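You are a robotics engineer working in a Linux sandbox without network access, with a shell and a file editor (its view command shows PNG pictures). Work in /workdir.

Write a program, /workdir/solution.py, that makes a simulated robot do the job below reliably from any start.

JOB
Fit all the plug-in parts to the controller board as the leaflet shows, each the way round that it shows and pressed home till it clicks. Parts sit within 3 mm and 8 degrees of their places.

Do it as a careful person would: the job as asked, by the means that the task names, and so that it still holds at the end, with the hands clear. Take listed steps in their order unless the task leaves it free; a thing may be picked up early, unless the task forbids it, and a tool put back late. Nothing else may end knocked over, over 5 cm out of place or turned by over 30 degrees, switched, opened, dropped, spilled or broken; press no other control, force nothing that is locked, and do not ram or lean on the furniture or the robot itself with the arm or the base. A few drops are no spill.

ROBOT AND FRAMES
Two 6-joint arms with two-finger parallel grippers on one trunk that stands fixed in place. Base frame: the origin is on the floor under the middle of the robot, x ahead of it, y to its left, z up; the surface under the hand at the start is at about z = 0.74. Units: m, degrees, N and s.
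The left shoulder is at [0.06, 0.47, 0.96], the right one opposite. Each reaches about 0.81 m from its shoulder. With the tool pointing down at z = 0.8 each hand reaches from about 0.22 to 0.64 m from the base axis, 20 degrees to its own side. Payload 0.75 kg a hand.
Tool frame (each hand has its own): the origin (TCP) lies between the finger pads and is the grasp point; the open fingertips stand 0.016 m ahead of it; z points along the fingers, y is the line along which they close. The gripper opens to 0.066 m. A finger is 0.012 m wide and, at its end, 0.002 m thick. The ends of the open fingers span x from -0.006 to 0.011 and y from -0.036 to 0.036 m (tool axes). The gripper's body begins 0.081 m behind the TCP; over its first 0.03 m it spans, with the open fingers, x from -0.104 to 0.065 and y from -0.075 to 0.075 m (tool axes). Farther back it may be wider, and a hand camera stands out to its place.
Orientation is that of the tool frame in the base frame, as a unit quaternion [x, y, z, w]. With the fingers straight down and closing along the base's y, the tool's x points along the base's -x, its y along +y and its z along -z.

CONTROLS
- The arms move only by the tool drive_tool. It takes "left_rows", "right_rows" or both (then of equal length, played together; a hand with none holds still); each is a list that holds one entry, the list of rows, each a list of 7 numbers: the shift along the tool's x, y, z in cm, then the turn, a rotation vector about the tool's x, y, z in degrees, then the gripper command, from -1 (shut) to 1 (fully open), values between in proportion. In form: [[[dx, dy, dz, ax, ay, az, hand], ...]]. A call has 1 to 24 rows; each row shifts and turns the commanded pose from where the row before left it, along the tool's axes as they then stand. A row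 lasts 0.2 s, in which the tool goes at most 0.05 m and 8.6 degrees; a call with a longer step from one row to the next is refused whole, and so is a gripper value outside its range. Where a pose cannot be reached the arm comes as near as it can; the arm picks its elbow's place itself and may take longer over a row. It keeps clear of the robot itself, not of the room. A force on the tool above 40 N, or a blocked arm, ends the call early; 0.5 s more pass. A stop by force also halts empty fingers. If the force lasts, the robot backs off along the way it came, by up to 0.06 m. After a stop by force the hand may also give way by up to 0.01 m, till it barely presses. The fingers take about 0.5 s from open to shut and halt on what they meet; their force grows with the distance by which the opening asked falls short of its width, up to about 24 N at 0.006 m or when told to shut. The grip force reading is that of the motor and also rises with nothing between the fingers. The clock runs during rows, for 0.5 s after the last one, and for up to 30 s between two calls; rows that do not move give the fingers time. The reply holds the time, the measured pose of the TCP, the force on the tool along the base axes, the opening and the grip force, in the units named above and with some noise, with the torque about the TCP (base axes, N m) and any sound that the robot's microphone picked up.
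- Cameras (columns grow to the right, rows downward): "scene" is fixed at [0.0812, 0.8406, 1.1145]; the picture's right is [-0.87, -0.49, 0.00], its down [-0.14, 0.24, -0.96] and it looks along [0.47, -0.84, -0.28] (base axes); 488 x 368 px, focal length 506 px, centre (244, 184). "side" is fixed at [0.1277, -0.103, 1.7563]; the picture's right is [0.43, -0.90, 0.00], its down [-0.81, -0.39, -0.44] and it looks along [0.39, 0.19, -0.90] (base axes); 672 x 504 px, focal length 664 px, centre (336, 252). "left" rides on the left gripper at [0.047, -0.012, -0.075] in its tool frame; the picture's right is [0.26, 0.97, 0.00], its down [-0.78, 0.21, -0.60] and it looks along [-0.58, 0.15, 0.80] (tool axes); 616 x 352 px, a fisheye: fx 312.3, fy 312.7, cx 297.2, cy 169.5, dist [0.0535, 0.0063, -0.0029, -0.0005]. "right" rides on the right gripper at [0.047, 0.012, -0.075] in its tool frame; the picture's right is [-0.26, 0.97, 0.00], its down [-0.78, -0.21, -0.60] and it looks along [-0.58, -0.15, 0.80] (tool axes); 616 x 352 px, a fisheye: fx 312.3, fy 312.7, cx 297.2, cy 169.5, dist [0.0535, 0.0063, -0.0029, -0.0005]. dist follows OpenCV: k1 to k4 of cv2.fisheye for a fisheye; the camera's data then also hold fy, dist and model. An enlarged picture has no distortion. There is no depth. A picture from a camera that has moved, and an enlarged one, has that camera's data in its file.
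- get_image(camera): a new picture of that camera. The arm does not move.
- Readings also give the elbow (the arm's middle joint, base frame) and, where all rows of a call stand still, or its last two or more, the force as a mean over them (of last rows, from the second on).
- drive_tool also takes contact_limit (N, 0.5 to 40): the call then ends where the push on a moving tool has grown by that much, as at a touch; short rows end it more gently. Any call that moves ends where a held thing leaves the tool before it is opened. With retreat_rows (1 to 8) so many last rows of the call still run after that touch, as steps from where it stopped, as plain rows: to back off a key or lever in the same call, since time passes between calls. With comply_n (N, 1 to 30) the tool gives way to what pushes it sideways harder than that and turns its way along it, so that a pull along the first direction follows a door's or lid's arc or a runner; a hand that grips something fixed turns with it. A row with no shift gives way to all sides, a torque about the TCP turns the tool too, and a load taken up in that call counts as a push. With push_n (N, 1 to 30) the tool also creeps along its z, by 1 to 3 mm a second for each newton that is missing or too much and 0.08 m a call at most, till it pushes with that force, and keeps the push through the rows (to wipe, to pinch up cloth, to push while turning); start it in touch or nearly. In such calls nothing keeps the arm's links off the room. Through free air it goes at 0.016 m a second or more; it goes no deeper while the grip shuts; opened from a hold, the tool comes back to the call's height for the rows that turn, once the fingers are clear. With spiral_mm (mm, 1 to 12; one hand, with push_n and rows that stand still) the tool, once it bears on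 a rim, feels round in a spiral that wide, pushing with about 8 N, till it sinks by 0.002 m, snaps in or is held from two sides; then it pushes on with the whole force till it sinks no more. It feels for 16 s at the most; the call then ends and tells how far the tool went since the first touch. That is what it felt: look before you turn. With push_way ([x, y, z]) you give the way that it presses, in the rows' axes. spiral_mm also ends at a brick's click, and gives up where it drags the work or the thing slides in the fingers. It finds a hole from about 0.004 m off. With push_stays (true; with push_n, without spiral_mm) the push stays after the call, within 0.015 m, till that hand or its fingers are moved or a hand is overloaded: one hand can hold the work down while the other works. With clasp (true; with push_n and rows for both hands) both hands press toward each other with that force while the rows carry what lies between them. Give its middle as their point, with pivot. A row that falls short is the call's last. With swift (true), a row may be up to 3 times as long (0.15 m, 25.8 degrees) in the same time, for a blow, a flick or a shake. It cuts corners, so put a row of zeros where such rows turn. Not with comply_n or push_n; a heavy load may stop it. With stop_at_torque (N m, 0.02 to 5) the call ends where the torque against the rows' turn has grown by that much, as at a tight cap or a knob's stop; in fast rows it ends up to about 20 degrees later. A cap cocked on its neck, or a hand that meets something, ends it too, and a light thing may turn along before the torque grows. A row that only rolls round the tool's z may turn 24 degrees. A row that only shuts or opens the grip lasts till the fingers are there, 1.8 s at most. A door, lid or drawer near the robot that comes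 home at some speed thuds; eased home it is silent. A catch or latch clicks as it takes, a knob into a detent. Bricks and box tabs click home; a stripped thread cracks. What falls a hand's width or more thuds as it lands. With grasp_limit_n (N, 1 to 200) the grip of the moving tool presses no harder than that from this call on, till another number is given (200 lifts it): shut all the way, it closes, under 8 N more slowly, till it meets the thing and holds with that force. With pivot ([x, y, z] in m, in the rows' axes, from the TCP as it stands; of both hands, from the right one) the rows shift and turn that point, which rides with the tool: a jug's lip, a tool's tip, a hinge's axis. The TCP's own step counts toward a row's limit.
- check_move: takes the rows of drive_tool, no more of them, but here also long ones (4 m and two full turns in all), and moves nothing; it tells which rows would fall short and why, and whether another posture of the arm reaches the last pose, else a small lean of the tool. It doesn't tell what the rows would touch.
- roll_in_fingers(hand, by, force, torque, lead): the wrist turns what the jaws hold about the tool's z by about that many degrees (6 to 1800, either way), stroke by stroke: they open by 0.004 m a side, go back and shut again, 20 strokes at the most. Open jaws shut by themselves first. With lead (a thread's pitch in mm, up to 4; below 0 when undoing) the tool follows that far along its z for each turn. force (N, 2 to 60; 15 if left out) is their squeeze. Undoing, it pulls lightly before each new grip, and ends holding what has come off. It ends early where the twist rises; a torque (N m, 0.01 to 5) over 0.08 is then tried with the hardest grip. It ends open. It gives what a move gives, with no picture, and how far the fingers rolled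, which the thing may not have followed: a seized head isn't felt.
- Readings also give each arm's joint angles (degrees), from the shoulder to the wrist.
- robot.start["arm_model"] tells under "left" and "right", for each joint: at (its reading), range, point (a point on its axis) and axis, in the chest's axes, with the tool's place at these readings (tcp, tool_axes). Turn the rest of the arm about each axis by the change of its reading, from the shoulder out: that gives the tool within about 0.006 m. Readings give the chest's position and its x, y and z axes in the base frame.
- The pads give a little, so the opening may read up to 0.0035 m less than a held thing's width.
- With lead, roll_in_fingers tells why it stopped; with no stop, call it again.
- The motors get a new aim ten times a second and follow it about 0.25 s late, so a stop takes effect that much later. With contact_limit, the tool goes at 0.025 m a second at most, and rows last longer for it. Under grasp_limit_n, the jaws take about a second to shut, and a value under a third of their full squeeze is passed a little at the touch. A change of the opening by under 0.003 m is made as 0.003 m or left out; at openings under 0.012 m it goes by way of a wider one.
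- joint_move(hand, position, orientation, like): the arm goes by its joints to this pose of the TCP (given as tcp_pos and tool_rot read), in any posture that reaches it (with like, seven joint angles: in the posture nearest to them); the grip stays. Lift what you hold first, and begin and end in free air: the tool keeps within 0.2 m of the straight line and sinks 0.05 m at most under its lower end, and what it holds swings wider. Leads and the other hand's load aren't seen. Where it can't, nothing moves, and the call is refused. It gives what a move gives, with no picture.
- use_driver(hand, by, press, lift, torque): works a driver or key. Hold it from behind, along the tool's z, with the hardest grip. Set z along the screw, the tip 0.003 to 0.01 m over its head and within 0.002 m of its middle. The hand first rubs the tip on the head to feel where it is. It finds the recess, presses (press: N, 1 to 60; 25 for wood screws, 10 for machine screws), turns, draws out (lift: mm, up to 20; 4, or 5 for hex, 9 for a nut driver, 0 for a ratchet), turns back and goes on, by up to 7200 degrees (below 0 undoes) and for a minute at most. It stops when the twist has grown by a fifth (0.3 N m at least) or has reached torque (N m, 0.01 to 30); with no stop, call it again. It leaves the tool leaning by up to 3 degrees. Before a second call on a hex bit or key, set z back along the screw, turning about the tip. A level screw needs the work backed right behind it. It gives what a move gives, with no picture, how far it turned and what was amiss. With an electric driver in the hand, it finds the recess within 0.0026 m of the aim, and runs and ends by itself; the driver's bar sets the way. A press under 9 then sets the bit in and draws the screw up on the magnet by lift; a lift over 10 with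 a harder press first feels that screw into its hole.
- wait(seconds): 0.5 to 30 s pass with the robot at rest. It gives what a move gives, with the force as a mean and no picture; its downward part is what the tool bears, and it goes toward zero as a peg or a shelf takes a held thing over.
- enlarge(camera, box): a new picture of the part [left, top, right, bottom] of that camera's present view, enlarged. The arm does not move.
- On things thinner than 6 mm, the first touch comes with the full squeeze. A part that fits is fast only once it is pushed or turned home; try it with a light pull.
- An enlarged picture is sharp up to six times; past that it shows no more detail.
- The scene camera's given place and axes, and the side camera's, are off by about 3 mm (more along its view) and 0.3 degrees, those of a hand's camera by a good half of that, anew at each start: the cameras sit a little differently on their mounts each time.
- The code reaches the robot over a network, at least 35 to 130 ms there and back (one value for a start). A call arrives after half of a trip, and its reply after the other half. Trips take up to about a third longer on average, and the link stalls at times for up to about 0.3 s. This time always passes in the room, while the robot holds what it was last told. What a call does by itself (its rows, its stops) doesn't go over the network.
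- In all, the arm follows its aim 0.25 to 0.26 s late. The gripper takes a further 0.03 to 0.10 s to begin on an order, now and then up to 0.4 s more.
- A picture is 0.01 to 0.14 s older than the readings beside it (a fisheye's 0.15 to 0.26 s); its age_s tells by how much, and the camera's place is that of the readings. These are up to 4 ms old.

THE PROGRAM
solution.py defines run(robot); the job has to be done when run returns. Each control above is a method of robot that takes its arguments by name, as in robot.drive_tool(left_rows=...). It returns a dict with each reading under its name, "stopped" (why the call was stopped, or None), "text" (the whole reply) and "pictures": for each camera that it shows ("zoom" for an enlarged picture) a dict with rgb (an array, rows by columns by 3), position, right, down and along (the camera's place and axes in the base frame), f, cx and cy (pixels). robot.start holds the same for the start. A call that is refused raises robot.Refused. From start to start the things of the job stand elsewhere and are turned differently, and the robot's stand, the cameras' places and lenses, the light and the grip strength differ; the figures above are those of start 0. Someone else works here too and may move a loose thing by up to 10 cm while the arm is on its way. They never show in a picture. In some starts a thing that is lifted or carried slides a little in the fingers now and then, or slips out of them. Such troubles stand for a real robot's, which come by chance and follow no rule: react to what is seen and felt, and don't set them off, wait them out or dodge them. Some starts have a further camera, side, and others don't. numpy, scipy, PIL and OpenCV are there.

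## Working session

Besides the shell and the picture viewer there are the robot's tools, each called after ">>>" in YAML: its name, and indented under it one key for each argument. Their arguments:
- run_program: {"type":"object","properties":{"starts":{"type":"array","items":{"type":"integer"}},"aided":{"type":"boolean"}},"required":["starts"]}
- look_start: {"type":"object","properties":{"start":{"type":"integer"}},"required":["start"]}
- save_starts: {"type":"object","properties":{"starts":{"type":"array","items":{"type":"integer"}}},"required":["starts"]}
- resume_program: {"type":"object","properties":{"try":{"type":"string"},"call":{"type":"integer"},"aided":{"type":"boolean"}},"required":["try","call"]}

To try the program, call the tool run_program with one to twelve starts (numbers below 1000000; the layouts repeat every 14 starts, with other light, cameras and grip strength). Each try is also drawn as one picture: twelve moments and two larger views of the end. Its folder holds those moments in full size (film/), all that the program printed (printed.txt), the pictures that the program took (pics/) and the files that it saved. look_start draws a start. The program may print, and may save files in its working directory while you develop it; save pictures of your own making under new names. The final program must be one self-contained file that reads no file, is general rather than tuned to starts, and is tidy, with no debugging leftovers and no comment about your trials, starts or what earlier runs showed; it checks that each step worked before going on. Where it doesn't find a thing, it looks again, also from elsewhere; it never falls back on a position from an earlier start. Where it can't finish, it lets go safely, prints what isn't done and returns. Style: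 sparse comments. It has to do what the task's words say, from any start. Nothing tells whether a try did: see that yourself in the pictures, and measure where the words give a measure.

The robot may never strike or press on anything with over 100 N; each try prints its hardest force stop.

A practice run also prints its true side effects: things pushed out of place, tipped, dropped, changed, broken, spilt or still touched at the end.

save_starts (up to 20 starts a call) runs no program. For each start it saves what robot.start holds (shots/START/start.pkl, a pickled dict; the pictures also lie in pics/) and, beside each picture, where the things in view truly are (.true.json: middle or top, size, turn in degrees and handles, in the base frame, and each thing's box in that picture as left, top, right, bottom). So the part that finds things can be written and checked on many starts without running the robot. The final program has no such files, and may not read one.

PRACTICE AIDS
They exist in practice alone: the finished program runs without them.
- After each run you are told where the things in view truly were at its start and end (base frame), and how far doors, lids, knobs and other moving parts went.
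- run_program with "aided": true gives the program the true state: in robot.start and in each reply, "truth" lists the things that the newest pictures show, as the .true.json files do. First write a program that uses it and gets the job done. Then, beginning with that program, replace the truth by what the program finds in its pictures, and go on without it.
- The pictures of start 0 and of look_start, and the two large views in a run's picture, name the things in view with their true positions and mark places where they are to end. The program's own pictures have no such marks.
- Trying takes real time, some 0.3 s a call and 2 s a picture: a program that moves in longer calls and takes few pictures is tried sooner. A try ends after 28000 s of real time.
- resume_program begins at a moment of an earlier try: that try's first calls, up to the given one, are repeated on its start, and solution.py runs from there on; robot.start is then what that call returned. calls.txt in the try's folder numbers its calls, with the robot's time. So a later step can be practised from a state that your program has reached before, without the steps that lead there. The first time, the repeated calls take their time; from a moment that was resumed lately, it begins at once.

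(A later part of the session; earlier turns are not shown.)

```bash
cd /workdir && cat src/plan.py src/table.py exp/devlog.py tmp/show.py
```

```text
# ---------------------------------------------------------------- room for the hand

class Heights:
    """How high things stand over each mm of the table."""
    ORIGIN, CELLS = np.array([0.08, -0.7]), np.array([920, 1450])
    MARGINS = (0, 3, 7)

    def __init__(self, z=None):
        self.z = np.full(self.CELLS, TABLE, np.float32) if z is None else z.copy()
        self.grown = {0: self.z}

    @classmethod
    def cells(cls, pts):
        c = np.clip((pts[..., :2] - cls.ORIGIN) * 1000 + 0.5, 0, cls.CELLS - 1).astype(np.int32)
        return c[..., 0], c[..., 1]

    def add_block(self, outline, top):
        i, j = self.cells(outline)
        patch = self.z[i.min():i.max() + 1, j.min():j.max() + 1]
        mask = cv2.fillConvexPoly(np.zeros(patch.shape, np.uint8), cv2.convexHull(np.stack([j - j.min(), i - i.min()], 1)), 1)
        np.maximum(patch, mask * np.float32(top), out=patch)

    def add_shape(self, shape, T):
        for i in np.flatnonzero(np.sort(shape.hi - shape.lo)[:, 0] > 5e-4):
            pts = apply(T, shape.corners(i))
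            self.add_block(pts, pts[:, 2].max())

    def at(self, pts, margin=0):
        if margin not in self.grown:
            self.grown[margin] = cv2.dilate(self.z, np.ones((2 * margin + 1,) * 2, np.uint8))
        return self.grown[margin][self.cells(pts)]

    def room(self, pts, margin=0):
        return (pts[..., 2] - self.at(pts, margin)).min(-1)

    def squeeze(self, tools, width, side):
        """A cost for how tight each tool pose is (inf: it touches)."""
        fingers, body = apply(tools, finger_points(width)), apply(tools, body_points_of(side))
        near, wide = self.room(fingers), self.room(body, 4)
        cost = 0.5 * ramp(1 - near / 0.002) + 0.6 * ramp(-self.room(fingers, 2) / 0.002) + 0.2 * ramp(-self.room(fingers, 4) / 0.002)
        cost += 1.2 * ramp(1 - self.room(body, 8) / 0.012)
        return np.where((near > 0.0003) & (wide > 0.002), cost, np.inf)


# ---------------------------------------------------------------- grasps

class Pinch:
    """One way to pinch a block (mm): by two faces, or by two opposite upright edges."""

    def __init__(self, angle, width, spots, heights, cost):
        self.axes, self.width, self.cost, self.spots = rz(angle), width / 1000, cost, np.array(spots) / 1000
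        self.middle = Z * np.mean(heights) / 1000
        along, z = combinations(self.spots, np.linspace(*heights, int(np.ptp(heights)) // 2 + 2) / 1000)
        touched = np.outer(along, self.axes[:, 1]) + np.outer(z, Z)
        self.touched = (touched, touched * [-1, -1, 1])
        aside = (0,) if self.spots.max() < 0.009 else np.array([0, -1, 1]) * (self.spots.max() - 0.006)
        flip, lean, depth, aside = combinations((0, np.pi), np.arange(0, 360, 4) * RAD, np.arange(-6, 8, 1.5) / 1000, aside)
        tools = frame(rz(angle - np.pi / 2), self.middle) @ frame(ry(np.pi - lean) @ rz(flip), np.outer(aside, X)) @ \
            frame(None, np.outer(depth, Z) - TIP)
        bite = self.bite(tools)
        self.fullest = bite.max()
        good = bite > 0.12 * self.fullest
        self.tools, self.likeness = tools[good], np.stack([flip, lean // (15 * RAD), aside, depth // 0.004], 1)[good]

    def bite(self, tools):
        """How much of what is to be touched lies well on the pads, for tool poses in the part's axes."""
        shares = []
        for touched in self.touched:
            pts = apply(inv(tools), touched)
            x0, x1, _, _ = section(pts[..., 2])
            depth = TIP[2] - pts[..., 2]
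            edge = np.min([depth, pts[..., 0] - x0, x1 - pts[..., 0]], 0)
            shares.append((ramp(edge / 0.003 + 0.15) * ramp((0.017 - depth) / 0.01)).mean(-1))
        return np.minimum(*shares)

    def weakness(self, tools):
        off_centre = np.abs(apply(tools, TIP - 0.003 * Z) @ self.axes[:, 1])
        return self.cost + 2.5 * ramp(1 - self.bite(tools) / (0.7 * self.fullest)) ** 2 + 1.5 * ramp((off_centre - 0.002) / 0.015)


def pinches(sx, sy, heights, edge_cost):
    found = [Pinch(a, w, np.linspace(-n / 2, n / 2, int(n) // 2 + 1), heights, 0) for a, w, n in ((0, sx, sy), (np.pi / 2, sy, sx))]
    half, slant = np.hypot(sx, sy) / 2 - 0.25, np.arctan2(sy, sx)
    for skew in np.array([0, -9, 9, -18, 18]) * RAD:
        if half * abs(np.sin(skew)) < 4.2 and 12 * RAD < slant + skew < 78 * RAD:
            found += [Pinch(s * (slant + skew), 2 * half * np.cos(skew), [-s * half * np.sin(skew)], heights, edge_cost + 12 * skew ** 2)
                      for s in (1, -1)]
    return found


BLOCKS = {'driver': (23, 30, (9.5, 11.1), 2.0), 'processor': (51.7, 23, (9.5, 11.1), 2.5), 'regulator': (23, 25, (9.5, 11.1), 2.0),
          'heat sink': (14, 14, (3, 16.7), 1.2), 'relay': (22, 16, (8, 28), 1.2), 'plug': (22, 12, (8, 20), 1.2),
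          'fuse': (19, 5, (7.7, 18.5), 1.5)}


def family(kind):
    return kind if kind in BLOCKS else kind.split()[-1]


class Grasps:
    """All the tool poses, in a part's axes, that hold it."""

    def __init__(self, kind):
        self.pinches = [Pinch(a, 18, [0], (1, 15), 0) for a in (0, np.pi / 2)] if kind == 'knob' else pinches(*BLOCKS[kind])
        self.tools = np.concatenate([p.tools for p in self.pinches])
        self.cost = np.concatenate([p.weakness(p.tools) for p in self.pinches])
        way = np.concatenate([[k] * len(p.tools) for k, p in enumerate(self.pinches)])
        self.width = np.array([p.width for p in self.pinches])[way]
        self.group = np.unique(np.c_[way, np.concatenate([p.likeness for p in self.pinches])], axis=0, return_inverse=True)[1].ravel()

    def pinch_of(self, tool):
        return max(self.pinches, key=lambda p: abs(tool[:3, 1] @ p.axes[:, 0]))

    def cheapest(self, cost, n):
        """The n cheapest grasps that are unlike each other."""
        order = np.argsort(cost)[:np.isfinite(cost).sum()]
        return order[np.sort(np.unique(self.group[order], return_index=True)[1])[:n]]


grasps_of = lru_cache(1)(Grasps)


def opened(width, by=0.009):
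    return np.clip(width + by, 0.013, 0.066)


def pose_costs(arm, tools, widths, heights):
    """For each tool pose, the cost of reaching it from above with the jaws that far open."""
    tilt = np.arccos(np.clip(-tools[:, 2, 2], -1, 1)) / RAD
    cost = np.where(tilt < 66, (tilt / 55) ** 2, np.inf)
    ok = np.isfinite(cost)
    cost[ok] += arm.chain.solve(tools[ok])[1] + 0.2 * arm.chain.solve(shifted(tools[ok], 0.03 * Z))[1]
    widths = np.broadcast_to(widths, cost.shape)
    for width in np.unique(widths):
        some = np.flatnonzero(np.isfinite(cost) & (widths == width))
        for k in range(0, len(some), 400):
            cost[some[k:k + 400]] += heights.squeeze(tools[some[k:k + 400]], width, arm.side)
    return cost


def crowding(giving, giving_width, taking, taking_width):
    """A cost for how near two hands' fingers come, for each pair of a giving and a taking grasp."""
    cost = np.full((len(giving), len(taking)), np.inf)
    tips = finger_points(0)[finger_points(0)[:, 2] > TIP[2] - 0.026]
    spread = np.outer(np.sign(tips[:, 1] + np.linspace(1e-9, -1e-9, len(tips))), Y) / 2
    for i, (tool, width) in enumerate(zip(giving, giving_width)):
        near = taking[:, :3, 2] @ tool[:3, 2]
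        ok = near < 0.26
        between, widths = inv(tool) @ taking[ok], taking_width[ok, None]
        theirs = (tips + widths[..., None] * spread) @ np.swapaxes(between[:, :3, :3], 1, 2) + between[:, None, :3, 3]
        room = np.minimum(room_at_fingers(theirs, width, 0.006),
                          room_at_fingers(apply(inv(between), tips + width * spread), widths, 0.009))
        cost[i, ok] = np.where(room > 0.0015, 2.5 * ramp(1 - room / 0.005) ** 2 + np.maximum(near[ok] + 0.3, 0), np.inf)
    return cost


def meeting(giver, giver_width, taker, taker_width, between, heights):
    """The cost and the giver's tool pose of the best place for a handover; between is the taker's tool in the giver's."""
    for hand, width, other, other_width, T in ((giver, giver_width, taker, opened(taker_width), between),
                                               (taker, taker_width, giver, opened(giver_width), inv(between))):
        steps = T @ frame(None, np.outer([0, 0.015, 0.03, 0.06], -Z))
        if min(room_at_body(apply(steps, hand_points(other_width, other.side)), hand.side).min(),
               room_at_fingers(apply(steps, body_points_of(other.side)), width).min(),
               room_at_fingers(apply(steps[1:], finger_points(other_width)), width).min() + 0.005) < 0.007:
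            return np.inf, None
    x, z, azimuth, tilt, roll = combinations((0.33, 0.41), (0.85, 0.92, 1.0), np.arange(-80, 81, 20) * RAD, np.arange(10, 115, 13) * RAD,
                                             np.arange(0, 360, 20) * RAD)
    tools = frame(pointing(azimuth - giver.side * np.pi / 2, tilt, roll), np.stack([x, 0 * x, z], 1))
    cost = 6 * (z - 0.85) + 4 * (x - 0.33)
    for arm, T in ((taker, between), (giver, np.eye(4))):
        for back in (0, 0.06):
            ok = np.isfinite(cost)
            poses = tools[ok] @ T @ frame(None, -back * Z)
            cost[ok] += arm.chain.solve(poses)[1] * (0.3 if back else 1) + 0.5 * ramp(poses[:, 1, 2] * arm.side + 0.5)
    for i in np.argsort(cost)[:40]:
        if min(heights.room(apply(tools[i] @ T, hand_points(0.04, arm.side)), 8) for arm, T in ((taker, between), (giver, np.eye(4)))) > 0.025:
            return cost[i], tools[i]
    return np.inf, None


class Route:
    """What it costs to bring a part to its place from each grasp: directly, by a stop on the table, or by the other hand."""
    STOP, HANDOVER = 2.5, 3.5

    def __init__(self, arms, place, board, heights):
        self.place, self.heights, self.grasps = place, heights, grasps_of(family(place.kind))
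        self.other = dict(zip(arms, arms[::-1]))
        self.seats = board @ place.seat @ place.turns
        self.direct = {arm: self.costs(arm, self.seats, self.grasps.tools, opened(self.grasps.width, 0.005), heights).min(0) for arm in arms}

    @staticmethod
    def costs(arm, poses, tools, widths, heights):
        return np.array([pose_costs(arm, T @ tools, widths, heights) for T in poses])

    @cached_property
    def stops(self):
        """Poses to stand the part in between the arms, the cost onward from each, and each grasp's cost by way of them."""
        g, shape = self.grasps, SHAPES[self.place.kind]
        spots = np.stack(combinations(np.arange(0.29, 0.39, 0.01), np.arange(-0.2, 0.2, 0.01), TABLE), 1)
        crowded = sum(self.heights.at(spots, margin) > TABLE + 0.001 for margin in (20, 30, 45))
        spot = spots[np.argmin(crowded + np.linalg.norm(spots - [0.35, 0, TABLE], axis=1))]
        rests = rx(np.array([90, -90] if 'fuse' in self.place.kind else [0]) * RAD)
        poses = np.array([frame(R, spot - R @ shape.middle * (X + Y) - (shape.hull @ R[2]).min() * Z)
                          for rest in rests for R in rz(np.arange(0, 360, 30) * RAD) @ rest])
        reach = {arm: self.costs(arm, poses, g.tools, opened(g.width), self.heights) for arm in self.other}
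        onward = self.STOP + np.min([(reach[arm] + self.direct[arm] + g.cost).min(1) for arm in reach], 0)
        return poses, onward, {arm: (reach[arm] + onward[:, None]).min(0) for arm in reach}

    def single_handed(self, arm):
        return np.minimum(self.direct[arm], self.stops[2][arm])

    def first_grasp(self, arm, cost, thorough):
        """The cost of the whole way and the best grasp for this arm to begin it with, given the cost of taking each."""
        g = self.grasps
        cost = cost + g.cost
        total = cost + (self.single_handed(arm) if thorough else self.direct[arm])
        if thorough:
            last = self.single_handed(self.other[arm]) + g.cost
            some, finals = g.cheapest(cost, 120), g.cheapest(last, 200)
            across = crowding(g.tools[some], g.width[some], g.tools[finals], g.width[finals]) + last[finals]
            total[some] = np.minimum(total[some], cost[some] + np.minimum(self.HANDOVER + across.min(1, initial=np.inf), 15))
        return total.min(), total.argmin()

    def seat_for(self, arm, held, width):
        """The cost and the turn of the best way to seat the part as it is held now."""
        raised = shifted(self.seats, 0.3 * self.place.depth * Z)
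        costs = self.costs(arm, raised, inv(held)[None], opened(width, 0.005), self.heights)[:, 0]
        return costs.min() + self.grasps.pinch_of(inv(held)).weakness(inv(held)[None])[0], self.place.turns[costs.argmin()]

    def stop_for(self, arm, held, width):
        """The cost and the part's pose of the best stop on the table."""
        poses, onward, _ = self.stops
        costs = pose_costs(arm, shifted(poses, 0.001 * Z) @ inv(held), opened(width), self.heights) + onward
        return costs.min(), poses[costs.argmin()]

    def handover(self, giver, held, width):
        """The cost, the giver's pose, and the taker's grasp and width of the best handover."""
        g, taker = self.grasps, self.other[giver]
        cost = crowding(inv(held)[None], [width], g.tools, g.width)[0] + g.cost + np.minimum(self.single_handed(taker), 12)
        for i in g.cheapest(cost, 30):
            effort, pose = meeting(giver, width, taker, g.width[i], held @ g.tools[i], self.heights)
            if effort < 2:
                return self.HANDOVER + cost[i], (pose, g.tools[i], g.width[i])
        return np.inf, None


def pressing_pose(arms, point, heights):
    """The arm and tool pose that best bring the shut fingertips down on the point."""
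    azimuth, tilt, roll = combinations(np.arange(0, 360, 15) * RAD, np.arange(5, 64, 5) * RAD, np.arange(0, 360, 30) * RAD)
    axes = pointing(azimuth, tilt, roll)
    tips = apply(frame(axes), finger_points(0)[finger_points(0)[:, 2] > TIP[2] - 0.001])
    weights = np.exp((tips[..., 2].min(1, keepdims=True) - tips[..., 2]) / 0.0004)
    touch = dot(np.swapaxes(tips, 1, 2), weights[:, None]) / weights.sum(1)[:, None]
    tools = frame(axes, point - touch)
    options = []
    for arm in arms:
        cost = pose_costs(arm, shifted(tools, 0.0015 * Z), 0.0, heights) + ramp((arm.chain.ik(tools)[:, 1] / RAD - 60) / 10) * 3
        options.append((cost.min(), arm, tools[cost.argmin()]))
    cost, arm, tool = min(options, key=lambda o: o[0])
    if not np.isfinite(cost):
        raise Setback('no way to press on it')
    return arm, tool


# ---------------------------------------------------------------- what lies on the table

def plan_view(view, middle, cells, pitch, z):
    """The picture as if seen from above: grid points, their colours and which of them are seen."""
    steps = np.arange(-cells, cells) * pitch
    pts = np.stack(np.meshgrid(middle[0] + steps, middle[1] + steps, [z], indexing='ij'), -1)[:, :, 0]
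    uv = view.project(pts)
    level = int(np.clip(np.log2(view.f * pitch / np.linalg.norm(view.pose[:3, 3] - middle)), 0, 3))
    return pts, view.sample(uv, level), view.inside(uv)


def board_guesses(view, middle):
    """Poses of the board whose colours, seen from above, match the picture best."""
    pitch, weights = 0.003, np.array([1, 1, 0.2], np.float32)
    pts, rgb, seen = plan_view(view, middle, 120, pitch, MAT_TOP + PCB / 1000)
    mat = PAINT_TINT[PAINT_NAMES.index('mat')]
    picture = np.where(seen[..., None], tint(rgb), mat) * weights
    x, y = combinations(*[np.arange(-46, 47) * pitch] * 2)
    depth = BOARD.hits(100 * Z, np.stack([x, y, 0 * x - 100], 1))
    model = (np.where(np.isfinite(depth.min(1))[:, None], PAINT_TINT[BOARD.paint[depth.argmin(1)]], mat) * weights).reshape(93, 93, 3)
    found = []
    for yaw in range(0, 360, 4):
        turned = cv2.warpAffine(model, cv2.getRotationMatrix2D((46, 46), yaw, 1), (93, 93), borderMode=cv2.BORDER_REPLICATE)
        _, score, _, (j, i) = cv2.minMaxLoc(cv2.matchTemplate(picture, turned, cv2.TM_CCOEFF_NORMED))
        found.append((score, frame(rz(yaw * RAD), [*pts[i + 46, j + 46, :2], MAT_TOP])))
    best = max(found, key=lambda f: f[0])[1]
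    return best, best @ frame(rz(np.pi))


def square(n):
    return np.ones((n, n), np.uint8)


def patches(mask):
    """The connected patches of a mask, as arrays of cells."""
    _, labels, stats, _ = cv2.connectedComponentsWithStats(mask.astype(np.uint8))
    return [np.argwhere(labels[i:i + h, j:j + w] == k) + [i, j] for k, (j, i, w, h, _) in enumerate(stats) if k]


GREY_PARTS = {'heat sink': (1, -0.3), 'regulator': (0.8, 0.9), 'knob': (-0.1, 1)}


class Chart:
    """The table from above, mm by mm, put together from the hands' pictures."""
    HUES = np.array([PAINT_NAMES.index(p) for p in (*DRIVER_PAINTS, 'teal', 'orange', 'green', 'pink', 'metal', 'wood', 'mat')])
    BLACK, GREY, WOOD, MAT, BARE = (PAINT_NAMES.index(p) for p in ('black', 'metal', 'wood', 'mat', 'table'))

    def __init__(self, board):
        self.board = board
        self.tints = np.zeros((*Heights.CELLS, 3), np.float16)
        self.rough, self.merit = np.zeros((2, *Heights.CELLS), np.float16)

    @staticmethod
    def points(cells):
        return np.concatenate([cells / 1000 + Heights.ORIGIN, np.full((len(cells), 1), MAT_TOP)], 1)

    def add(self, view, point, reach, anew=False):
        """Chart a picture where it has the best view so far or, anew, wherever it has a fair one."""
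        n = int(reach * 1000)
        i, j = np.clip(Heights.cells(point), n, Heights.CELLS - n)
        pts, rgb, seen = plan_view(view, self.points(np.array([[i, j]]))[0], n, 0.001, MAT_TOP)
        way = view.pose[:3, 3] - pts
        seen &= ~BOARD_ROOM.hides(apply(inv(self.board), view.pose[:3, 3]), apply(inv(self.board), pts.reshape(-1, 3))).reshape(seen.shape)
        tints = tint(rgb)
        steep = np.hypot(*np.gradient(tints[..., 2]))
        rough = cv2.blur(np.where(cv2.erode(seen.astype(np.uint8), square(5)), np.minimum(steep, 0.2), 0), (5, 5))
        merit = seen * way[..., 2] ** 2 / dot(way, way) ** 1.25
        window = np.s_[i - n:i + n, j - n:j + n]
        use = seen & (units(way)[..., 2] > 0.55) if anew else merit > self.merit[window]
        for layer, values in ((self.tints, tints), (self.rough, rough), (self.merit, merit)):
            layer[window][use] = values[use]

    @staticmethod
    def shadow(seen):
        """The cells that a sighted part covers in its picture."""
        hull = apply(seen.pose, SHAPES[seen.kind].hull)
        pts = seen.view.ground(seen.view.project(np.concatenate([hull + 0.004 * way for way in (X, Y, -X, -Y)])), MAT_TOP)
        return cv2.fillConvexPoly(np.zeros(Heights.CELLS, np.uint8), cv2.convexHull(np.stack(Heights.cells(pts)[::-1], 1)), 1) > 0

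    def hue_off(self, paint):
        return np.hypot(*np.moveaxis(self.tints[..., :2] - PAINT_TINT[paint, :2], -1, 0))

    def lay_out(self):
        """Find the mat, and the leaflet that leans behind it."""
        plain = cv2.morphologyEx(((self.hue_off(self.MAT) < 0.06) & (self.merit > 0)).astype(np.uint8), cv2.MORPH_OPEN, square(15))
        cells = [p for p in patches(plain) if len(p) > 8000]
        if not cells:
            raise Setback('the mat was not found')
        centre, size, angle = cv2.minAreaRect(np.concatenate(cells))
        quarter = round(angle / 90)
        self.mat = frame(rz((angle - 90 * quarter) * RAD), self.points(np.array([centre]))[0])
        self.half = np.roll(size, quarter) / 2000 + 0.004
        self.slab = Solid([box(0, 0, -12, *(self.half * 2000), -1, 'mat')])
        x, y = self.half[0] + np.arange(8, 100) / 1000, np.arange(-360, 360) / 1000
        light = self.tints[..., 2][Heights.cells(apply(self.mat, np.stack(combinations(x, y, 0.0), 1)))].reshape(len(x), -1)
        rise = cv2.blur(np.float32(light[4:] - light[:-4]), (15, 1))
        row = np.median(rise[:, 210:-210], axis=1).argmax()
        foot = np.minimum(rise[max(row - 3, 0):row + 4].max(0), 0.15)
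        left = y[np.convolve(foot, np.ones(420), 'valid').argmax()]
        self.leaflet = x[row] + 0.006, left - 0.012, left + 0.432
        i, j = np.indices(Heights.CELLS, np.float32) / 1000
        x, y = (np.float32(k[0]) * i + np.float32(k[1]) * j + np.float32(k @ [*Heights.ORIGIN, 0, 1]) for k in inv(self.mat)[:2])
        self.beyond = np.maximum(np.abs(x) - self.half[0], np.abs(y) - self.half[1]).astype(np.float16)
        behind = x - self.leaflet[0]
        wide = np.maximum(self.leaflet[1] - y, y - self.leaflet[2])
        self.ground = np.where(self.beyond < 0, MAT_TOP, TABLE + np.clip(1.9 * behind, 0, 0.27) * (wide < 0)).astype(np.float32)
        self.open = ((behind < -0.009) | (wide > 0.2 * behind)) & (np.abs(x + 0.05) < 0.27) & (np.abs(y) < 0.53)
        self.label = (np.abs(x + self.half[0] - 0.016) < 0.014) & (np.abs(y) < 0.086)

    def sort_out(self):
        """Tell what stands out from the ground: cloths, and small things by their paints."""
        on_mat, rim = self.beyond < -0.007, np.abs(self.beyond - 0.001) < 0.008
        light, tinted = self.tints[..., 2], self.hue_off(self.BARE)
        self.cloth = np.zeros(Heights.CELLS, np.uint8)
        for cells in patches(cv2.morphologyEx(np.uint8(self.open & (self.beyond > 0.004) & (tinted > 0.2)), cv2.MORPH_OPEN, square(5))):
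            self.cloth[tuple(cells.T)] = len(cells) > 2200
        self.cloth = cv2.morphologyEx(self.cloth, cv2.MORPH_CLOSE, square(21))
        odd = np.where(on_mat, self.hue_off(self.MAT) > 0.1, tinted > 0.12) | (self.rough > 0.055) | (light < 4.2)
        odd &= self.open & (self.merit > 0) & (cv2.dilate(self.cloth, square(9)) == 0)
        far = self.tints[odd][:, None, :2] - PAINT_TINT[self.HUES, :2]
        paint = self.HUES[dot(far, far).argmin(1)]
        dark = light[odd] < 4.45
        grey = np.isin(paint, (self.GREY, self.WOOD, self.MAT))
        paint[grey] = np.where((rim | self.label)[odd] & ~dark, self.BARE, np.where(dark, self.BLACK, self.GREY))[grey]
        self.paint = np.full(Heights.CELLS, self.BARE, np.uint8)
        self.paint[odd] = paint
        self.paint[cv2.morphologyEx(np.uint8(self.paint != self.BARE), cv2.MORPH_OPEN, square(3)) == 0] = self.BARE

    def spots(self, kind):
        """Where a part of that kind may lie, with the strength of the signs, best first."""
        weights = np.zeros(len(PAINTS), np.float32)
        if kind in GREY_PARTS:
            weights[self.HUES] = -2
            weights[[self.GREY, self.BLACK]] = GREY_PARTS[kind]
        else:
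            weights[[SHAPES[kind].paint[0], self.BLACK]] = 1, -0.5 if 'fuse' in kind else 0.2
        signs = cv2.GaussianBlur(weights[self.paint], (0, 0), 300 * min(SHAPES[kind].size.max(), 0.03))
        cells = np.argwhere((signs == cv2.dilate(signs, square(17))) & (signs > 0.04))
        points = self.points(cells)
        points[:, 2] = np.minimum(self.ground[tuple(cells.T)], MAT_TOP) + 0.007
        return sorted(zip(signs[tuple(cells.T)], points), key=lambda s: -s[0])

    def heights(self, wary, without=False):
        """Ground, cloths and loose things, these as tall as they may be or only as they surely are."""
        things = np.uint8((self.paint != self.BARE) > without)
        things = cv2.morphologyEx(cv2.morphologyEx(things, cv2.MORPH_CLOSE, square(3)), cv2.MORPH_OPEN, square(7))
        dome = np.minimum(0.0015 * cv2.distanceTransform(self.cloth, cv2.DIST_L2, 3), 0.08)
        return Heights(self.ground + dome + cv2.erode(things, square(3 if wary else 7)) * np.float32(0.02 if wary else 0.007))


import pickle, time, traceback, os
np.set_printoptions(precision=2, suppress=True, linewidth=200)
LOG, OUT, NOW = [], open('out.txt', 'w', buffering=1), [0.0]
NAME = {id(BOARD): 'board', **{id(s): k for k, s in SHAPES.items()}}
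f1 = lambda a: ' '.join('%.1f' % x for x in a)
def out(*a): OUT.write('%6.1f ' % NOW[0] + ' '.join('%.2f' % x if isinstance(x, (float, np.floating)) else str(x) for x in a) + '\n')
def rel(S, T): D = inv(S) @ T; return f1(np.concatenate([D[:3, 3] * 1e3, rotvec(D) / RAD]))
def dump(d):
    with open('log.pk', 'ab') as f: pickle.dump(d, f)
def trace(tag, view, items=(), *notes, **more):
    NOW.append(0); out('#%d' % (len(NOW) - 2), tag, view.arm.name, *notes)
    rgb = view.raw
    dump(dict(kind='pic', tag=tag, jpg=cv2.imencode('.jpg', rgb, [1, 95])[1], f=view.f, c=view.centre, pose=view.pose.copy(), tool=view.arm.pose,
              width=view.arm.width, arm=view.arm.name, items=[(NAME.get(id(s)), T) for s, T in items], t=NOW[0], notes=notes, **more))
_read = Arm.read
def _r(s, reply):
    _read(s, reply); NOW[0] = reply['time']
    if reply.get('stopped') or reply.get('heard'): out('!!', s.name, reply.get('heard'), (reply.get('stopped') or '')[:150])
Arm.read = _r
_vinit = View.__init__
def _v(s, rgb, *a): _vinit(s, rgb, *a); s.raw = rgb
View.__init__ = _v
note = out
_run = run
def run(robot):
    try: _run(robot)
    except Exception: out(traceback.format_exc()); print(traceback.format_exc()[-600:])
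    import resource
    out('END cpu', time.process_time(), 'MB', resource.getrusage(resource.RUSAGE_SELF).ru_maxrss // 1024)
exec(open('/workdir/dev.py').read())
import sys
# show.py run_glob  expr(list of indexes | tag)  [cols] [scale]
P=pics(sys.argv[1]); a=sys.argv[2]
I=[i for i,l in enumerate(P) if l['tag'] in a.split(',')] if a[0].isalpha() else list(eval('np.r_['+a+']'))
ims=[]
for i in I:
    l=P[i]; v=lview(l); ims.append(label(draw(v,[(BOARD if k=='board' else SHAPES[k],T) for k,T in l['items'] if k]),'%d %s %s'%(i,l['tag'],' '.join('%.2f'%x if isinstance(x,float) else str(x) for x in l['notes'])[:50])))
c=int(sys.argv[3]) if len(sys.argv)>3 else min(len(ims),4)
sheet(ims,c,'/workdir/tmp/a.png',float(sys.argv[4]) if len(sys.argv)>4 else min(1,2.4/c))
```

```bash
cd /workdir && cat dev.py; ls runs/026_start0 runs/026_start0/* | head -40; grep -n "=====" runs/026_start0/out.txt
```

```text
exec(open('/workdir/src/base.py').read())
import json, pickle, glob
from PIL import Image
np.set_printoptions(precision=4,suppress=True,linewidth=200)
def loadpic(f):
    p={k:(np.array(v) if isinstance(v,list) else v) for k,v in json.load(open(f[:-4]+'.json')).items()}
    p['rgb']=np.array(Image.open(f).convert('RGB')); return p
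def camT(p):
    R=np.stack([p['right'],p['down'],p['along']],1); u,_,v=np.linalg.svd(R)
    return frame(u@v,p['position'])
def proj(p,pts,T=None):
    c=apply(inv(camT(p) if T is None else T),pts)
    return np.stack([p['cx']+p['f']*c[...,0]/c[...,2],p['cy']+p['f']*c[...,1]/c[...,2]],-1)
def back(p,uv,z,T=None):
    T=camT(p) if T is None else T; uv=np.array(uv,float)
    d=np.stack([(uv[...,0]-p['cx'])/p['f'],(uv[...,1]-p['cy'])/p['f'],np.ones(uv.shape[:-1])],-1)@T[:3,:3].T
    return T[:3,3]+d*((z-T[2,3])/d[...,2])[...,None]
def tri(obs):
    A=np.zeros((3,3));b=np.zeros(3)
    for p,uv in obs:
        T=camT(p); d=unit(T[:3,:3]@[(uv[0]-p['cx'])/p['f'],(uv[1]-p['cy'])/p['f'],1]); M=np.eye(3)-np.outer(d,d); A+=M;b+=M@T[:3,3]
    return np.linalg.solve(A,b)
def lastrun(): return sorted(glob.glob('/workdir/runs/*'))[-1]
exec(open('/workdir/src/vision.py').read())
def mkview(p,gain=1): return View(p['rgb']*np.asarray(gain,np.float32),p['f'],p['cx']-.5,p['cy']-.5,camT(p))
def draw(view,items,up=1):
    im=np.clip(view.rgb,0,255).astype(np.uint8).copy()
    if up!=1: im=cv2.resize(im,None,fx=up,fy=up,interpolation=cv2.INTER_CUBIC)
    for sh,T,*c in items:
        o=sh.outline(apply(inv(T),view.pose[:3,3]),0.0004 if sh.size.max()<.1 else .0007)
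        for u,v in (view.project(apply(T,o['pts']))+.5)*up:
            if 0<=u<im.shape[1] and 0<=v<im.shape[0]: im[int(v),int(u)]=c[0] if c else (255,255,0)
    return im
def sheet(ims,cols,out,scale=1):
    if scale!=1: ims=[cv2.resize(i,None,fx=scale,fy=scale,interpolation=cv2.INTER_AREA) for i in ims]
    h=max(i.shape[0] for i in ims);w=max(i.shape[1] for i in ims)
    W=np.zeros((h*((len(ims)+cols-1)//cols),w*cols,3),np.uint8)
    for k,i in enumerate(ims): W[k//cols*h:k//cols*h+i.shape[0],k%cols*w:k%cols*w+i.shape[1]]=i
    Image.fromarray(W).save(out)
def label(im,t): cv2.putText(im,t,(3,14),0,0.45,(0,0,0),3); cv2.putText(im,t,(3,14),0,0.45,(255,255,255),1); return im
for _f in ('models','search','hand','arm','plan'): exec(open('/workdir/src/%s.py'%_f).read())
def lview(l): return View(l['rgb'],l['f'],*l['c'],l['pose'])
def loadlog(run=None): return pickle.load(open((run or lastrun())+'/log.pkl','rb'))
exec(open('/workdir/src/table.py').read())
def runs(n=None):
    R=sorted(glob.glob('/workdir/runs/*')); n=n or R[-1].split('/')[-1][:3]
    return [r for r in R if r.split('/')[-1].startswith(str(n).zfill(3))]
def rd(run):
    if not run.startswith('/'): run=glob.glob('/workdir/runs/'+run)[0]
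    f=open(run+'/log.pk','rb'); L=[]
    try:
        while 1: L.append(pickle.load(f))
    except EOFError: return L
def pics(run): return [l for l in rd(run) if l['kind']=='pic']
def lview(l):
    v=View(cv2.imdecode(l['jpg'],1) if 'jpg' in l else l['rgb'],l['f'],*l['c'],l['pose']); v.seen=finger_mask(v,l['tool'],l['width']); return v
runs/026_start0/calls.txt
runs/026_start0/film.png
runs/026_start0/log.pk
runs/026_start0/out.txt
runs/026_start0/printed.txt
runs/026_start0/solution.py

runs/026_start0:
calls.txt
film
film.png
log.pk
out.txt
pics
printed.txt
solution.py

runs/026_start0/film:
00_0s.png
01_86s.png
02_147s.png
03_294s.png
04_451s.png
05_778s.png
06_961s.png
07_1317s.png
08_1623s.png
09_2219s.png
10_2592s.png
11_2957s.png

runs/026_start0/pics:
000_left.json
000_left.png
000_right.json
000_right.png
000_scene.json
000_scene.png
000_side.json
000_side.png
36: 133.7 ===== red driver cpu 5.74
58: 194.4 ===== purple driver cpu 9.07
79: 252.5 ===== blue driver cpu 11.60
153: 393.0 ===== yellow driver cpu 21.08
202: 515.8 ===== heat sink cpu 29.67
274: 925.0 ===== heat sink cpu 83.81
295: 985.0 ===== heat sink cpu 88.99
339:1091.8 ===== heat sink cpu 110.55
435:1347.3 ===== processor cpu 215.28
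488:1458.2 ===== regulator cpu 223.80
518:1547.8 ===== red fuse cpu 233.35
587:1705.9 ===== blue fuse cpu 252.82
661:1894.8 ===== relay cpu 273.80
699:1969.6 ===== plug cpu 277.54
760:2134.7 ===== plug cpu 289.19
785:2190.8 ===== plug cpu 294.93
809:2246.3 ===== plug cpu 300.87
957:2647.3 ===== knob cpu 356.75
```

```bash
cd /workdir && sed -n 957,990p runs/026_start0/out.txt | cut -c1-170; echo; sed -n 587,610p runs/026_start0/out.txt | cut -c1-170
```

```text
2647.3 ===== knob cpu 356.75
2652.6 #213 part right knob 0.81 1.17 0.59
2652.6 hover -1.79
2652.6 pick left inf right 0.4
2652.6 grasp right 18.00 tilt 24.18 in part 24.00 up 0.0 -0.0 1.0 q 33.9 52.6 65.5 -27.7 61.7 -80.2
2661.0 #214 hover right 0.77 1.11 0.1 -0.4 -0.4 0.9 -0.9 2.8
2661.0 hover -1.23
2670.8 settled 30.99 17.1 24.2 8.4 -1.5 -2.3 5.3
2673.1 grip 18.00 0.00
2674.6 SETBACK the fingers did not close on it
2683.6 #215 part right knob 0.85 1.21 0.59
2683.6 hover -1.50
2683.6 pick left inf right 0.5
2683.6 grasp right 18.00 tilt 23.93 in part 24.00 up 0.0 0.0 1.0 q 15.7 55.7 58.8 26.1 66.6 78.1
2691.2 #216 hover right 0.64 0.96 -0.4 -0.1 -0.2 -1.1 1.6 0.3
2691.2 hover -0.91
2700.9 settled 26.51 -22.6 -14.1 -7.1 -2.0 3.3 4.4
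2703.2 grip 18.00 0.00
2704.6 SETBACK the fingers did not close on it
2714.7 #217 part right knob 0.77 1.13 0.57
2714.7 hover -1.69
2714.7 pick left inf right 0.7
2714.7 grasp right 18.00 tilt 32.25 in part 32.00 up -0.0 -0.0 1.0 q 13.7 53.5 65.9 37.0 61.0 -103.9
2722.2 #218 hover right 0.83 1.21 0.2 -1.3 -1.4 -1.7 -1.3 -1.6
2722.2 hover -2.30
2731.8 settled 30.85 26.7 7.4 -15.5 2.5 -3.1 4.9
2734.1 grip 18.00 0.00
2735.5 SETBACK the fingers did not close on it
2744.5 #219 part right knob 0.90 1.26 0.58
2744.5 hover -1.60
2744.5 pick left inf right 1.0
2744.5 grasp right 18.00 tilt 31.76 in part 32.00 up -0.0 -0.0 1.0 q 13.3 53.9 65.8 36.5 60.9 76.9
2752.5 #220 hover right 0.70 1.02 -0.1 -0.4 -0.1 0.4 -1.6 1.2
2752.5 hover -0.84

1705.9 ===== blue fuse cpu 252.82
1710.4 #139 part right blue fuse 0.69 1.09 0
1710.4 hover -3.02
1710.4 pick left inf right 4.3
1710.4 pick left inf right 5.8
1710.4 pick left 9.3 right 4.3
1710.4 grasp right 19.00 tilt 24.09 in part 64.00 up 0.1 -1.0 0.0 q 53.5 64.3 44.7 -7.2 94.1 -9.1
1719.2 #140 hover right 0.72 1.14 0.4 0.6 -0.3 5.0 -0.8 0.6
1719.2 hover -1.41
1728.0 settled 3.43 1.9 -1.9 -2.3 0.1 -0.6 0.1
1730.3 grip 19.00 0.00
1731.8 SETBACK the fingers did not close on it
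1738.7 #141 part right blue fuse 0.63 1.03 0
1738.7 hover -7.35
1738.7 pick left inf right inf
1738.7 pick left inf right inf
1738.7 pick left inf right inf
1738.7 pick left inf right inf
1738.7 SETBACK no way to take it
1751.0 #142 part right blue fuse 0.68 1.08 0
1751.0 hover -3.14
1751.0 pick left inf right inf
1751.0 pick left inf right inf
1751.0 pick left inf right 6.4
```

```bash
cd /workdir && python3 tmp/show.py 026_start0 213:217,188:192 4 0.6
```

```text
(no output)
```

View /workdir/tmp/a.png

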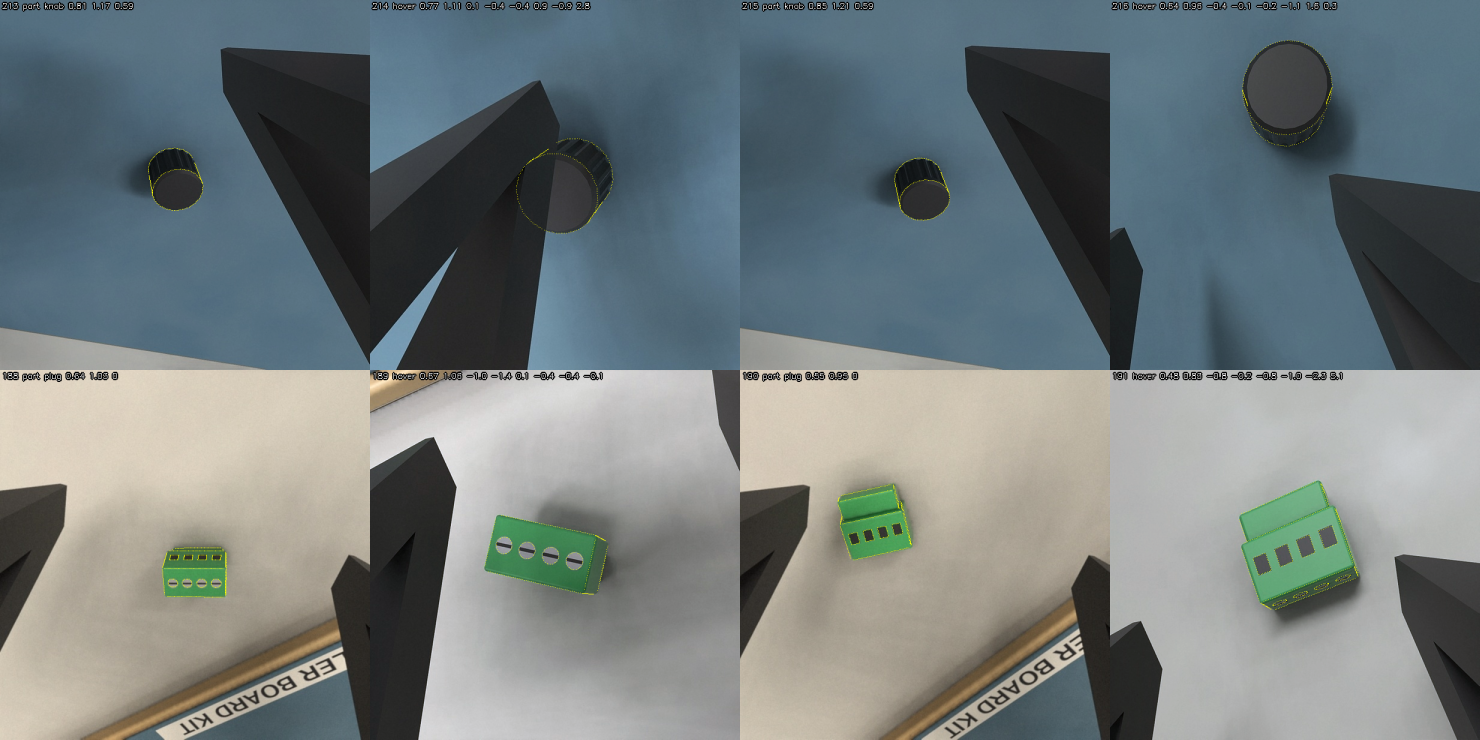

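```bash
cd /workdir && grep -n -E "settled|!!|grasp " runs/026_start0/out.txt | cut -c1-150 | awk '{print}' | grep -E "settled|!!" | cut -c1-130 | head -90
```

```text
43: 153.4 settled 0.70 -0.3 0.4 0.5 -0.2 0.1 -0.1
53: 186.8 !! left snap 
65: 213.1 settled 1.57 -1.1 0.0 1.2 -0.4 0.0 -0.1
74: 245.5 !! left snap 
86: 270.0 settled 0.44 -0.3 -0.3 -0.2 -0.2 -0.1 0.2
138: 364.4 settled 0.58 -0.6 0.2 0.1 -0.1 0.1 -0.2
148: 382.9 !! left snap 
163: 413.8 settled 1.73 -1.4 0.1 0.9 0.2 -0.1 0.2
176: 451.3 settled 0.77 0.7 0.1 -0.2 0.1 0.0 -0.1
198: 509.9 !! right snap 
209: 536.9 settled 0.09 -0.0 -0.1 0.0 0.1 0.0 -0.2
215: 562.9 settled 0.82 0.5 0.5 0.1 -0.2 0.0 -0.0
221: 600.9 settled 0.95 -0.1 0.9 0.2 -0.1 0.1 0.2
227: 637.3 settled 0.84 -0.3 -0.6 0.3 0.2 -0.1 -0.1
233: 676.0 settled 1.21 -0.5 0.9 0.7 0.1 -0.1 0.1
239: 714.2 settled 0.45 0.2 0.3 0.2 -0.1 -0.1 -0.1
245: 749.6 settled 0.92 0.9 0.1 -0.1 -0.1 0.1 0.2
251: 784.3 settled 0.69 0.6 0.3 0.0 -0.2 0.0 0.2
257: 818.5 settled 0.47 0.3 0.3 0.2 0.0 -0.1 0.2
263: 854.0 settled 0.84 -0.3 0.8 -0.0 0.0 -0.2 0.1
269: 888.5 settled 0.69 0.1 -0.2 0.7 -0.2 0.1 0.0
281: 951.1 settled 3.06 1.6 1.3 -2.1 -0.3 0.3 0.2
290: 977.2 !! left snap 
325:1049.2 settled 0.94 -0.5 0.6 0.4 -0.3 -0.3 0.1
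334:1084.7 !! left snap 
444:1365.3 settled 0.83 0.7 0.2 0.1 -0.1 0.3 -0.3
457:1404.0 settled 2.63 -0.0 -2.4 0.0 0.6 -0.1 -0.4
483:1452.4 !! left None stopped in row 3 (left hand): the force on the tool passed its limit at 42 N (the readings are from after 
495:1482.5 settled 6.72 -4.2 -3.1 -3.7 1.2 -0.9 -0.0
504:1508.7 settled 0.56 0.2 -0.2 0.4 0.2 0.0 -0.3
513:1535.2 !! right snap 
528:1569.8 settled 0.36 0.1 -0.2 0.3 -0.1 0.0 0.4
555:1639.8 settled 1.41 -1.2 0.1 -0.7 -0.1 -0.1 0.4
582:1699.9 !! right None stopped in row 3 (right hand): the force on the tool passed its limit at 45 N (the readings are from afte
596:1728.0 settled 3.43 1.9 -1.9 -2.3 0.1 -0.6 0.1
615:1768.5 settled 1.60 -0.6 -1.2 -0.7 0.2 -0.3 0.3
629:1818.8 settled 1.86 1.3 0.8 0.8 -0.4 0.8 -0.4
656:1886.8 !! right None stopped in row 2 (right hand): the force on the tool passed its limit at 42 N (the readings are from afte
668:1910.3 settled 0.45 -0.3 -0.2 0.3 -0.3 -0.1 -0.3
716:1999.5 settled 0.71 0.2 0.5 0.4 0.0 -0.3 0.1
722:2025.6 settled 0.96 0.5 -0.7 -0.2 0.1 0.3 0.0
735:2077.0 settled 4.85 0.8 2.9 -3.7 -0.5 0.1 -0.2
756:2128.5 !! left snap 
769:2157.6 settled 0.92 -0.1 0.1 -0.9 0.1 0.2 -0.0
780:2179.4 !! left snap 
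794:2214.6 settled 2.28 1.4 1.1 1.5 -0.0 -0.1 0.1
804:2238.9 !! left snap 
819:2268.2 settled 0.92 -0.4 0.8 0.1 -0.2 0.2 -0.2
832:2313.4 settled 20.27 17.1 9.7 3.0 -1.8 -0.1 5.3
844:2353.5 settled 12.21 -5.6 -4.2 -10.5 -3.6 2.2 3.0
856:2392.6 settled 12.78 -5.0 -4.4 -11.4 -3.8 2.2 2.8
868:2431.8 settled 12.00 -4.7 -4.4 -10.6 -3.9 2.0 2.7
887:2469.2 settled 11.78 -5.2 -3.8 -10.3 -3.5 2.1 3.0
899:2502.3 settled 14.52 -12.2 -7.9 -3.9 -0.7 1.4 4.7
918:2540.2 settled 1.00 -0.6 -0.6 -0.6 0.1 0.0 -0.1
940:2599.0 settled 0.70 0.1 0.3 -0.6 -0.2 0.2 -0.1
954:2638.5 settled 24.62 19.7 13.1 4.5 -2.0 0.4 5.5
964:2670.8 settled 30.99 17.1 24.2 8.4 -1.5 -2.3 5.3
973:2700.9 settled 26.51 -22.6 -14.1 -7.1 -2.0 3.3 4.4
982:2731.8 settled 30.85 26.7 7.4 -15.5 2.5 -3.1 4.9
991:2762.2 settled 32.69 -28.2 -8.4 -16.2 -2.5 3.4 4.9
1000:2793.2 settled 29.88 -25.6 -15.4 -8.3 -2.2 3.3 4.7
1009:2823.4 settled 26.80 -22.5 -14.9 -7.0 -2.0 3.2 4.4
1018:2853.7 settled 31.36 26.9 8.7 -15.6 2.5 -3.1 4.8
1027:2883.1 settled 30.04 28.1 7.2 -10.7 1.3 -3.2 5.1
1036:2912.3 settled 32.47 27.3 12.9 -14.5 2.5 -3.4 4.8
1045:2943.1 settled 31.98 -27.3 -9.3 -15.9 -2.2 3.5 4.6
```

```bash
cd /workdir && head -c 1500 runs/026_start0/calls.txt; echo; grep -c . runs/026_start0/calls.txt; cut -d' ' -f1-8 runs/026_start0/calls.txt | sed -n 800,806p
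```

```text
1 1.4 s joint_move
2 3.6 s joint_move
3 6.5 s drive_tool
4 6.6 s enlarge
5 9.8 s drive_tool
6 12.8 s drive_tool
7 12.9 s enlarge
8 17.4 s drive_tool
9 17.7 s enlarge
10 20.7 s drive_tool
11 20.9 s enlarge
12 24.5 s drive_tool
13 24.6 s enlarge
14 30.2 s drive_tool
15 30.4 s enlarge
16 35.2 s drive_tool
17 35.3 s enlarge
18 38.1 s drive_tool
19 38.2 s enlarge
20 41.7 s drive_tool
21 41.9 s enlarge
22 46.2 s drive_tool
23 49.5 s drive_tool
24 49.6 s enlarge
25 54.2 s drive_tool
26 54.4 s enlarge
27 57.4 s drive_tool
28 57.5 s enlarge
29 61.2 s drive_tool
30 61.3 s enlarge
31 67.0 s drive_tool
32 67.1 s enlarge
33 71.9 s drive_tool
34 72.1 s enlarge
35 74.8 s drive_tool
36 75.0 s enlarge
37 78.5 s drive_tool
38 78.6 s enlarge
39 82.4 s drive_tool
40 82.5 s enlarge
41 86.3 s drive_tool
42 86.4 s enlarge
43 88.5 s drive_tool
44 88.7 s enlarge
45 90.6 s drive_tool
46 90.8 s enlarge
47 92.9 s drive_tool
48 93.0 s enlarge
49 96.8 s drive_tool
50 96.9 s enlarge
51 99.2 s drive_tool
52 99.4 s enlarge
53 101.5 s drive_tool
54 101.6 s enlarge
55 105.0 s drive_tool
56 105.1 s enlarge
57 107.2 s drive_tool
58 110.1 s drive_tool
59 110.2 s enlarge
60 114.3 s drive_tool
61 114.5 s enlarge
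62 117.0 s drive_tool
63 117.1 s enlarge
64 119.0 s drive_tool
65 119.2 s enlarge
66 123.3 s drive_tool
67 123.4 s enlarge
68 125.6 s drive_tool
69 125.7 s enlarge
70 127.6 s drive_tool
71 127.8 s enlarge
72 129.9 s drive_tool
73 130.0 s enlarge
74 133.7 s drive_tool
75 133.9 s enlarge
76 138.2 s drive_tool
1597
800 1520.1 s drive_tool
801 1521.2 s drive_tool
802 1522.2 s drive_tool
803 1523.3 s drive_tool
804 1524.3 s drive_tool
805 1525.4 s drive_tool
806 1526.4 s drive_tool
```

```bash
cd /workdir && sed -n 809,835p runs/026_start0/out.txt | cut -c1-200; echo ....; sed -n 202,232p runs/026_start0/out.txt | cut -c1-200
```

```text
2246.3 ===== plug cpu 300.87
2252.1 #184 part left plug 0.59 1.01 0
2252.1 hover 0.07
2252.1 pick left inf right inf
2252.1 pick left inf right inf
2252.1 pick left 6.8 right inf
2252.1 pick left 8.3 right inf
2252.1 grasp left 22.00 tilt 41.81 in part 48.00 up -0.0 -1.0 0.0 q 41.2 27.5 133.5 -118.6 29.8 -24.8
2264.6 #185 hover left 0.52 0.94 -0.5 0.7 0.2 0.8 -0.0 1.3
2264.6 hover -0.77
2268.2 settled 0.92 -0.4 0.8 0.1 -0.2 0.2 -0.2
2270.5 grip 22.00 21.10
2272.8 #186 held left 0.41 0.80 0.1 0.2 -1.5 -9.3 -0.5 -1.2 w 21.10
2272.8 direct left inf
2272.8 stop 6.50 across 15.62
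2280.1 #187 held left 0.32 0.57 -0.3 -1.2 0.1 -0.5 0.2 2.1 w 21.10
2284.0 down -0.2 1.4 1.1 -0.1 -0.1 0.4
2293.7 #188 part left plug 0.64 1.03 0
2293.7 hover -0.15
2293.7 pick left 6.0 right 2.8
2293.7 grasp right 24.56 tilt 44.20 in part 44.00 up -0.0 0.0 1.0 q 74.3 54.5 72.6 -54.7 57.2 -68.4
2304.1 #189 hover right 0.67 1.06 -1.0 -1.4 0.1 -0.4 -0.4 -0.1
2304.1 hover -0.04
2313.4 settled 20.27 17.1 9.7 3.0 -1.8 -0.1 5.3
2315.7 grip 24.56 0.00
2317.1 SETBACK the fingers did not close on it
2330.1 #190 part left plug 0.55 0.95 0
....
 515.8 ===== heat sink cpu 29.67
 523.5 #55 part left heat sink 0.86 1.07 0.48
 523.5 hover -9.69
 523.5 pick left 0.6 right inf
 523.5 grasp left 14.00 tilt 7.16 in part 24.00 up -0.4 -0.1 0.9 q 25.4 49.2 68.6 -8.1 61.9 -18.2
 530.8 #56 hover left 0.69 0.91 0.3 0.2 1.1 -1.0 0.5 -0.3
 530.8 hover -8.94
 536.9 settled 0.09 -0.0 -0.1 0.0 0.1 0.0 -0.2
 539.2 grip 14.00 12.90
 541.4 #57 held left 0.70 0.95 -2.9 8.5 3.0 74.2 -65.3 64.0 w 12.90
 541.4 direct left inf
 541.4 stop inf across 6.75
 559.7 #58 offer right 0.08 0.26 3.6 2.3 -0.2 1.6 3.4 2.7
 562.9 settled 0.82 0.5 0.5 0.1 -0.2 0.0 -0.0
 565.2 grip 14.00 1.00
 566.7 SETBACK the fingers did not close on it
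 573.7 direct left inf
 573.7 stop inf across 6.75
 594.4 #59 offer right 0.12 0.30 0.3 3.4 -0.7 3.7 2.6 5.0
 600.9 settled 0.95 -0.1 0.9 0.2 -0.1 0.1 0.2
 603.1 grip 14.00 0.00
 604.6 SETBACK the fingers did not close on it
 611.6 direct left inf
 611.6 stop inf across 6.75
 632.1 #60 offer right 0.09 0.26 6.2 2.7 -1.6 2.8 -1.8 1.1
 637.3 settled 0.84 -0.3 -0.6 0.3 0.2 -0.1 -0.1
 639.6 grip 14.00 0.30
 641.0 SETBACK the fingers did not close on it
 648.0 direct left inf
 648.0 stop inf across 6.75
 668.6 #61 offer right 0.23 0.41 2.1 6.0 0.1 11.9 2.5 3.3
```

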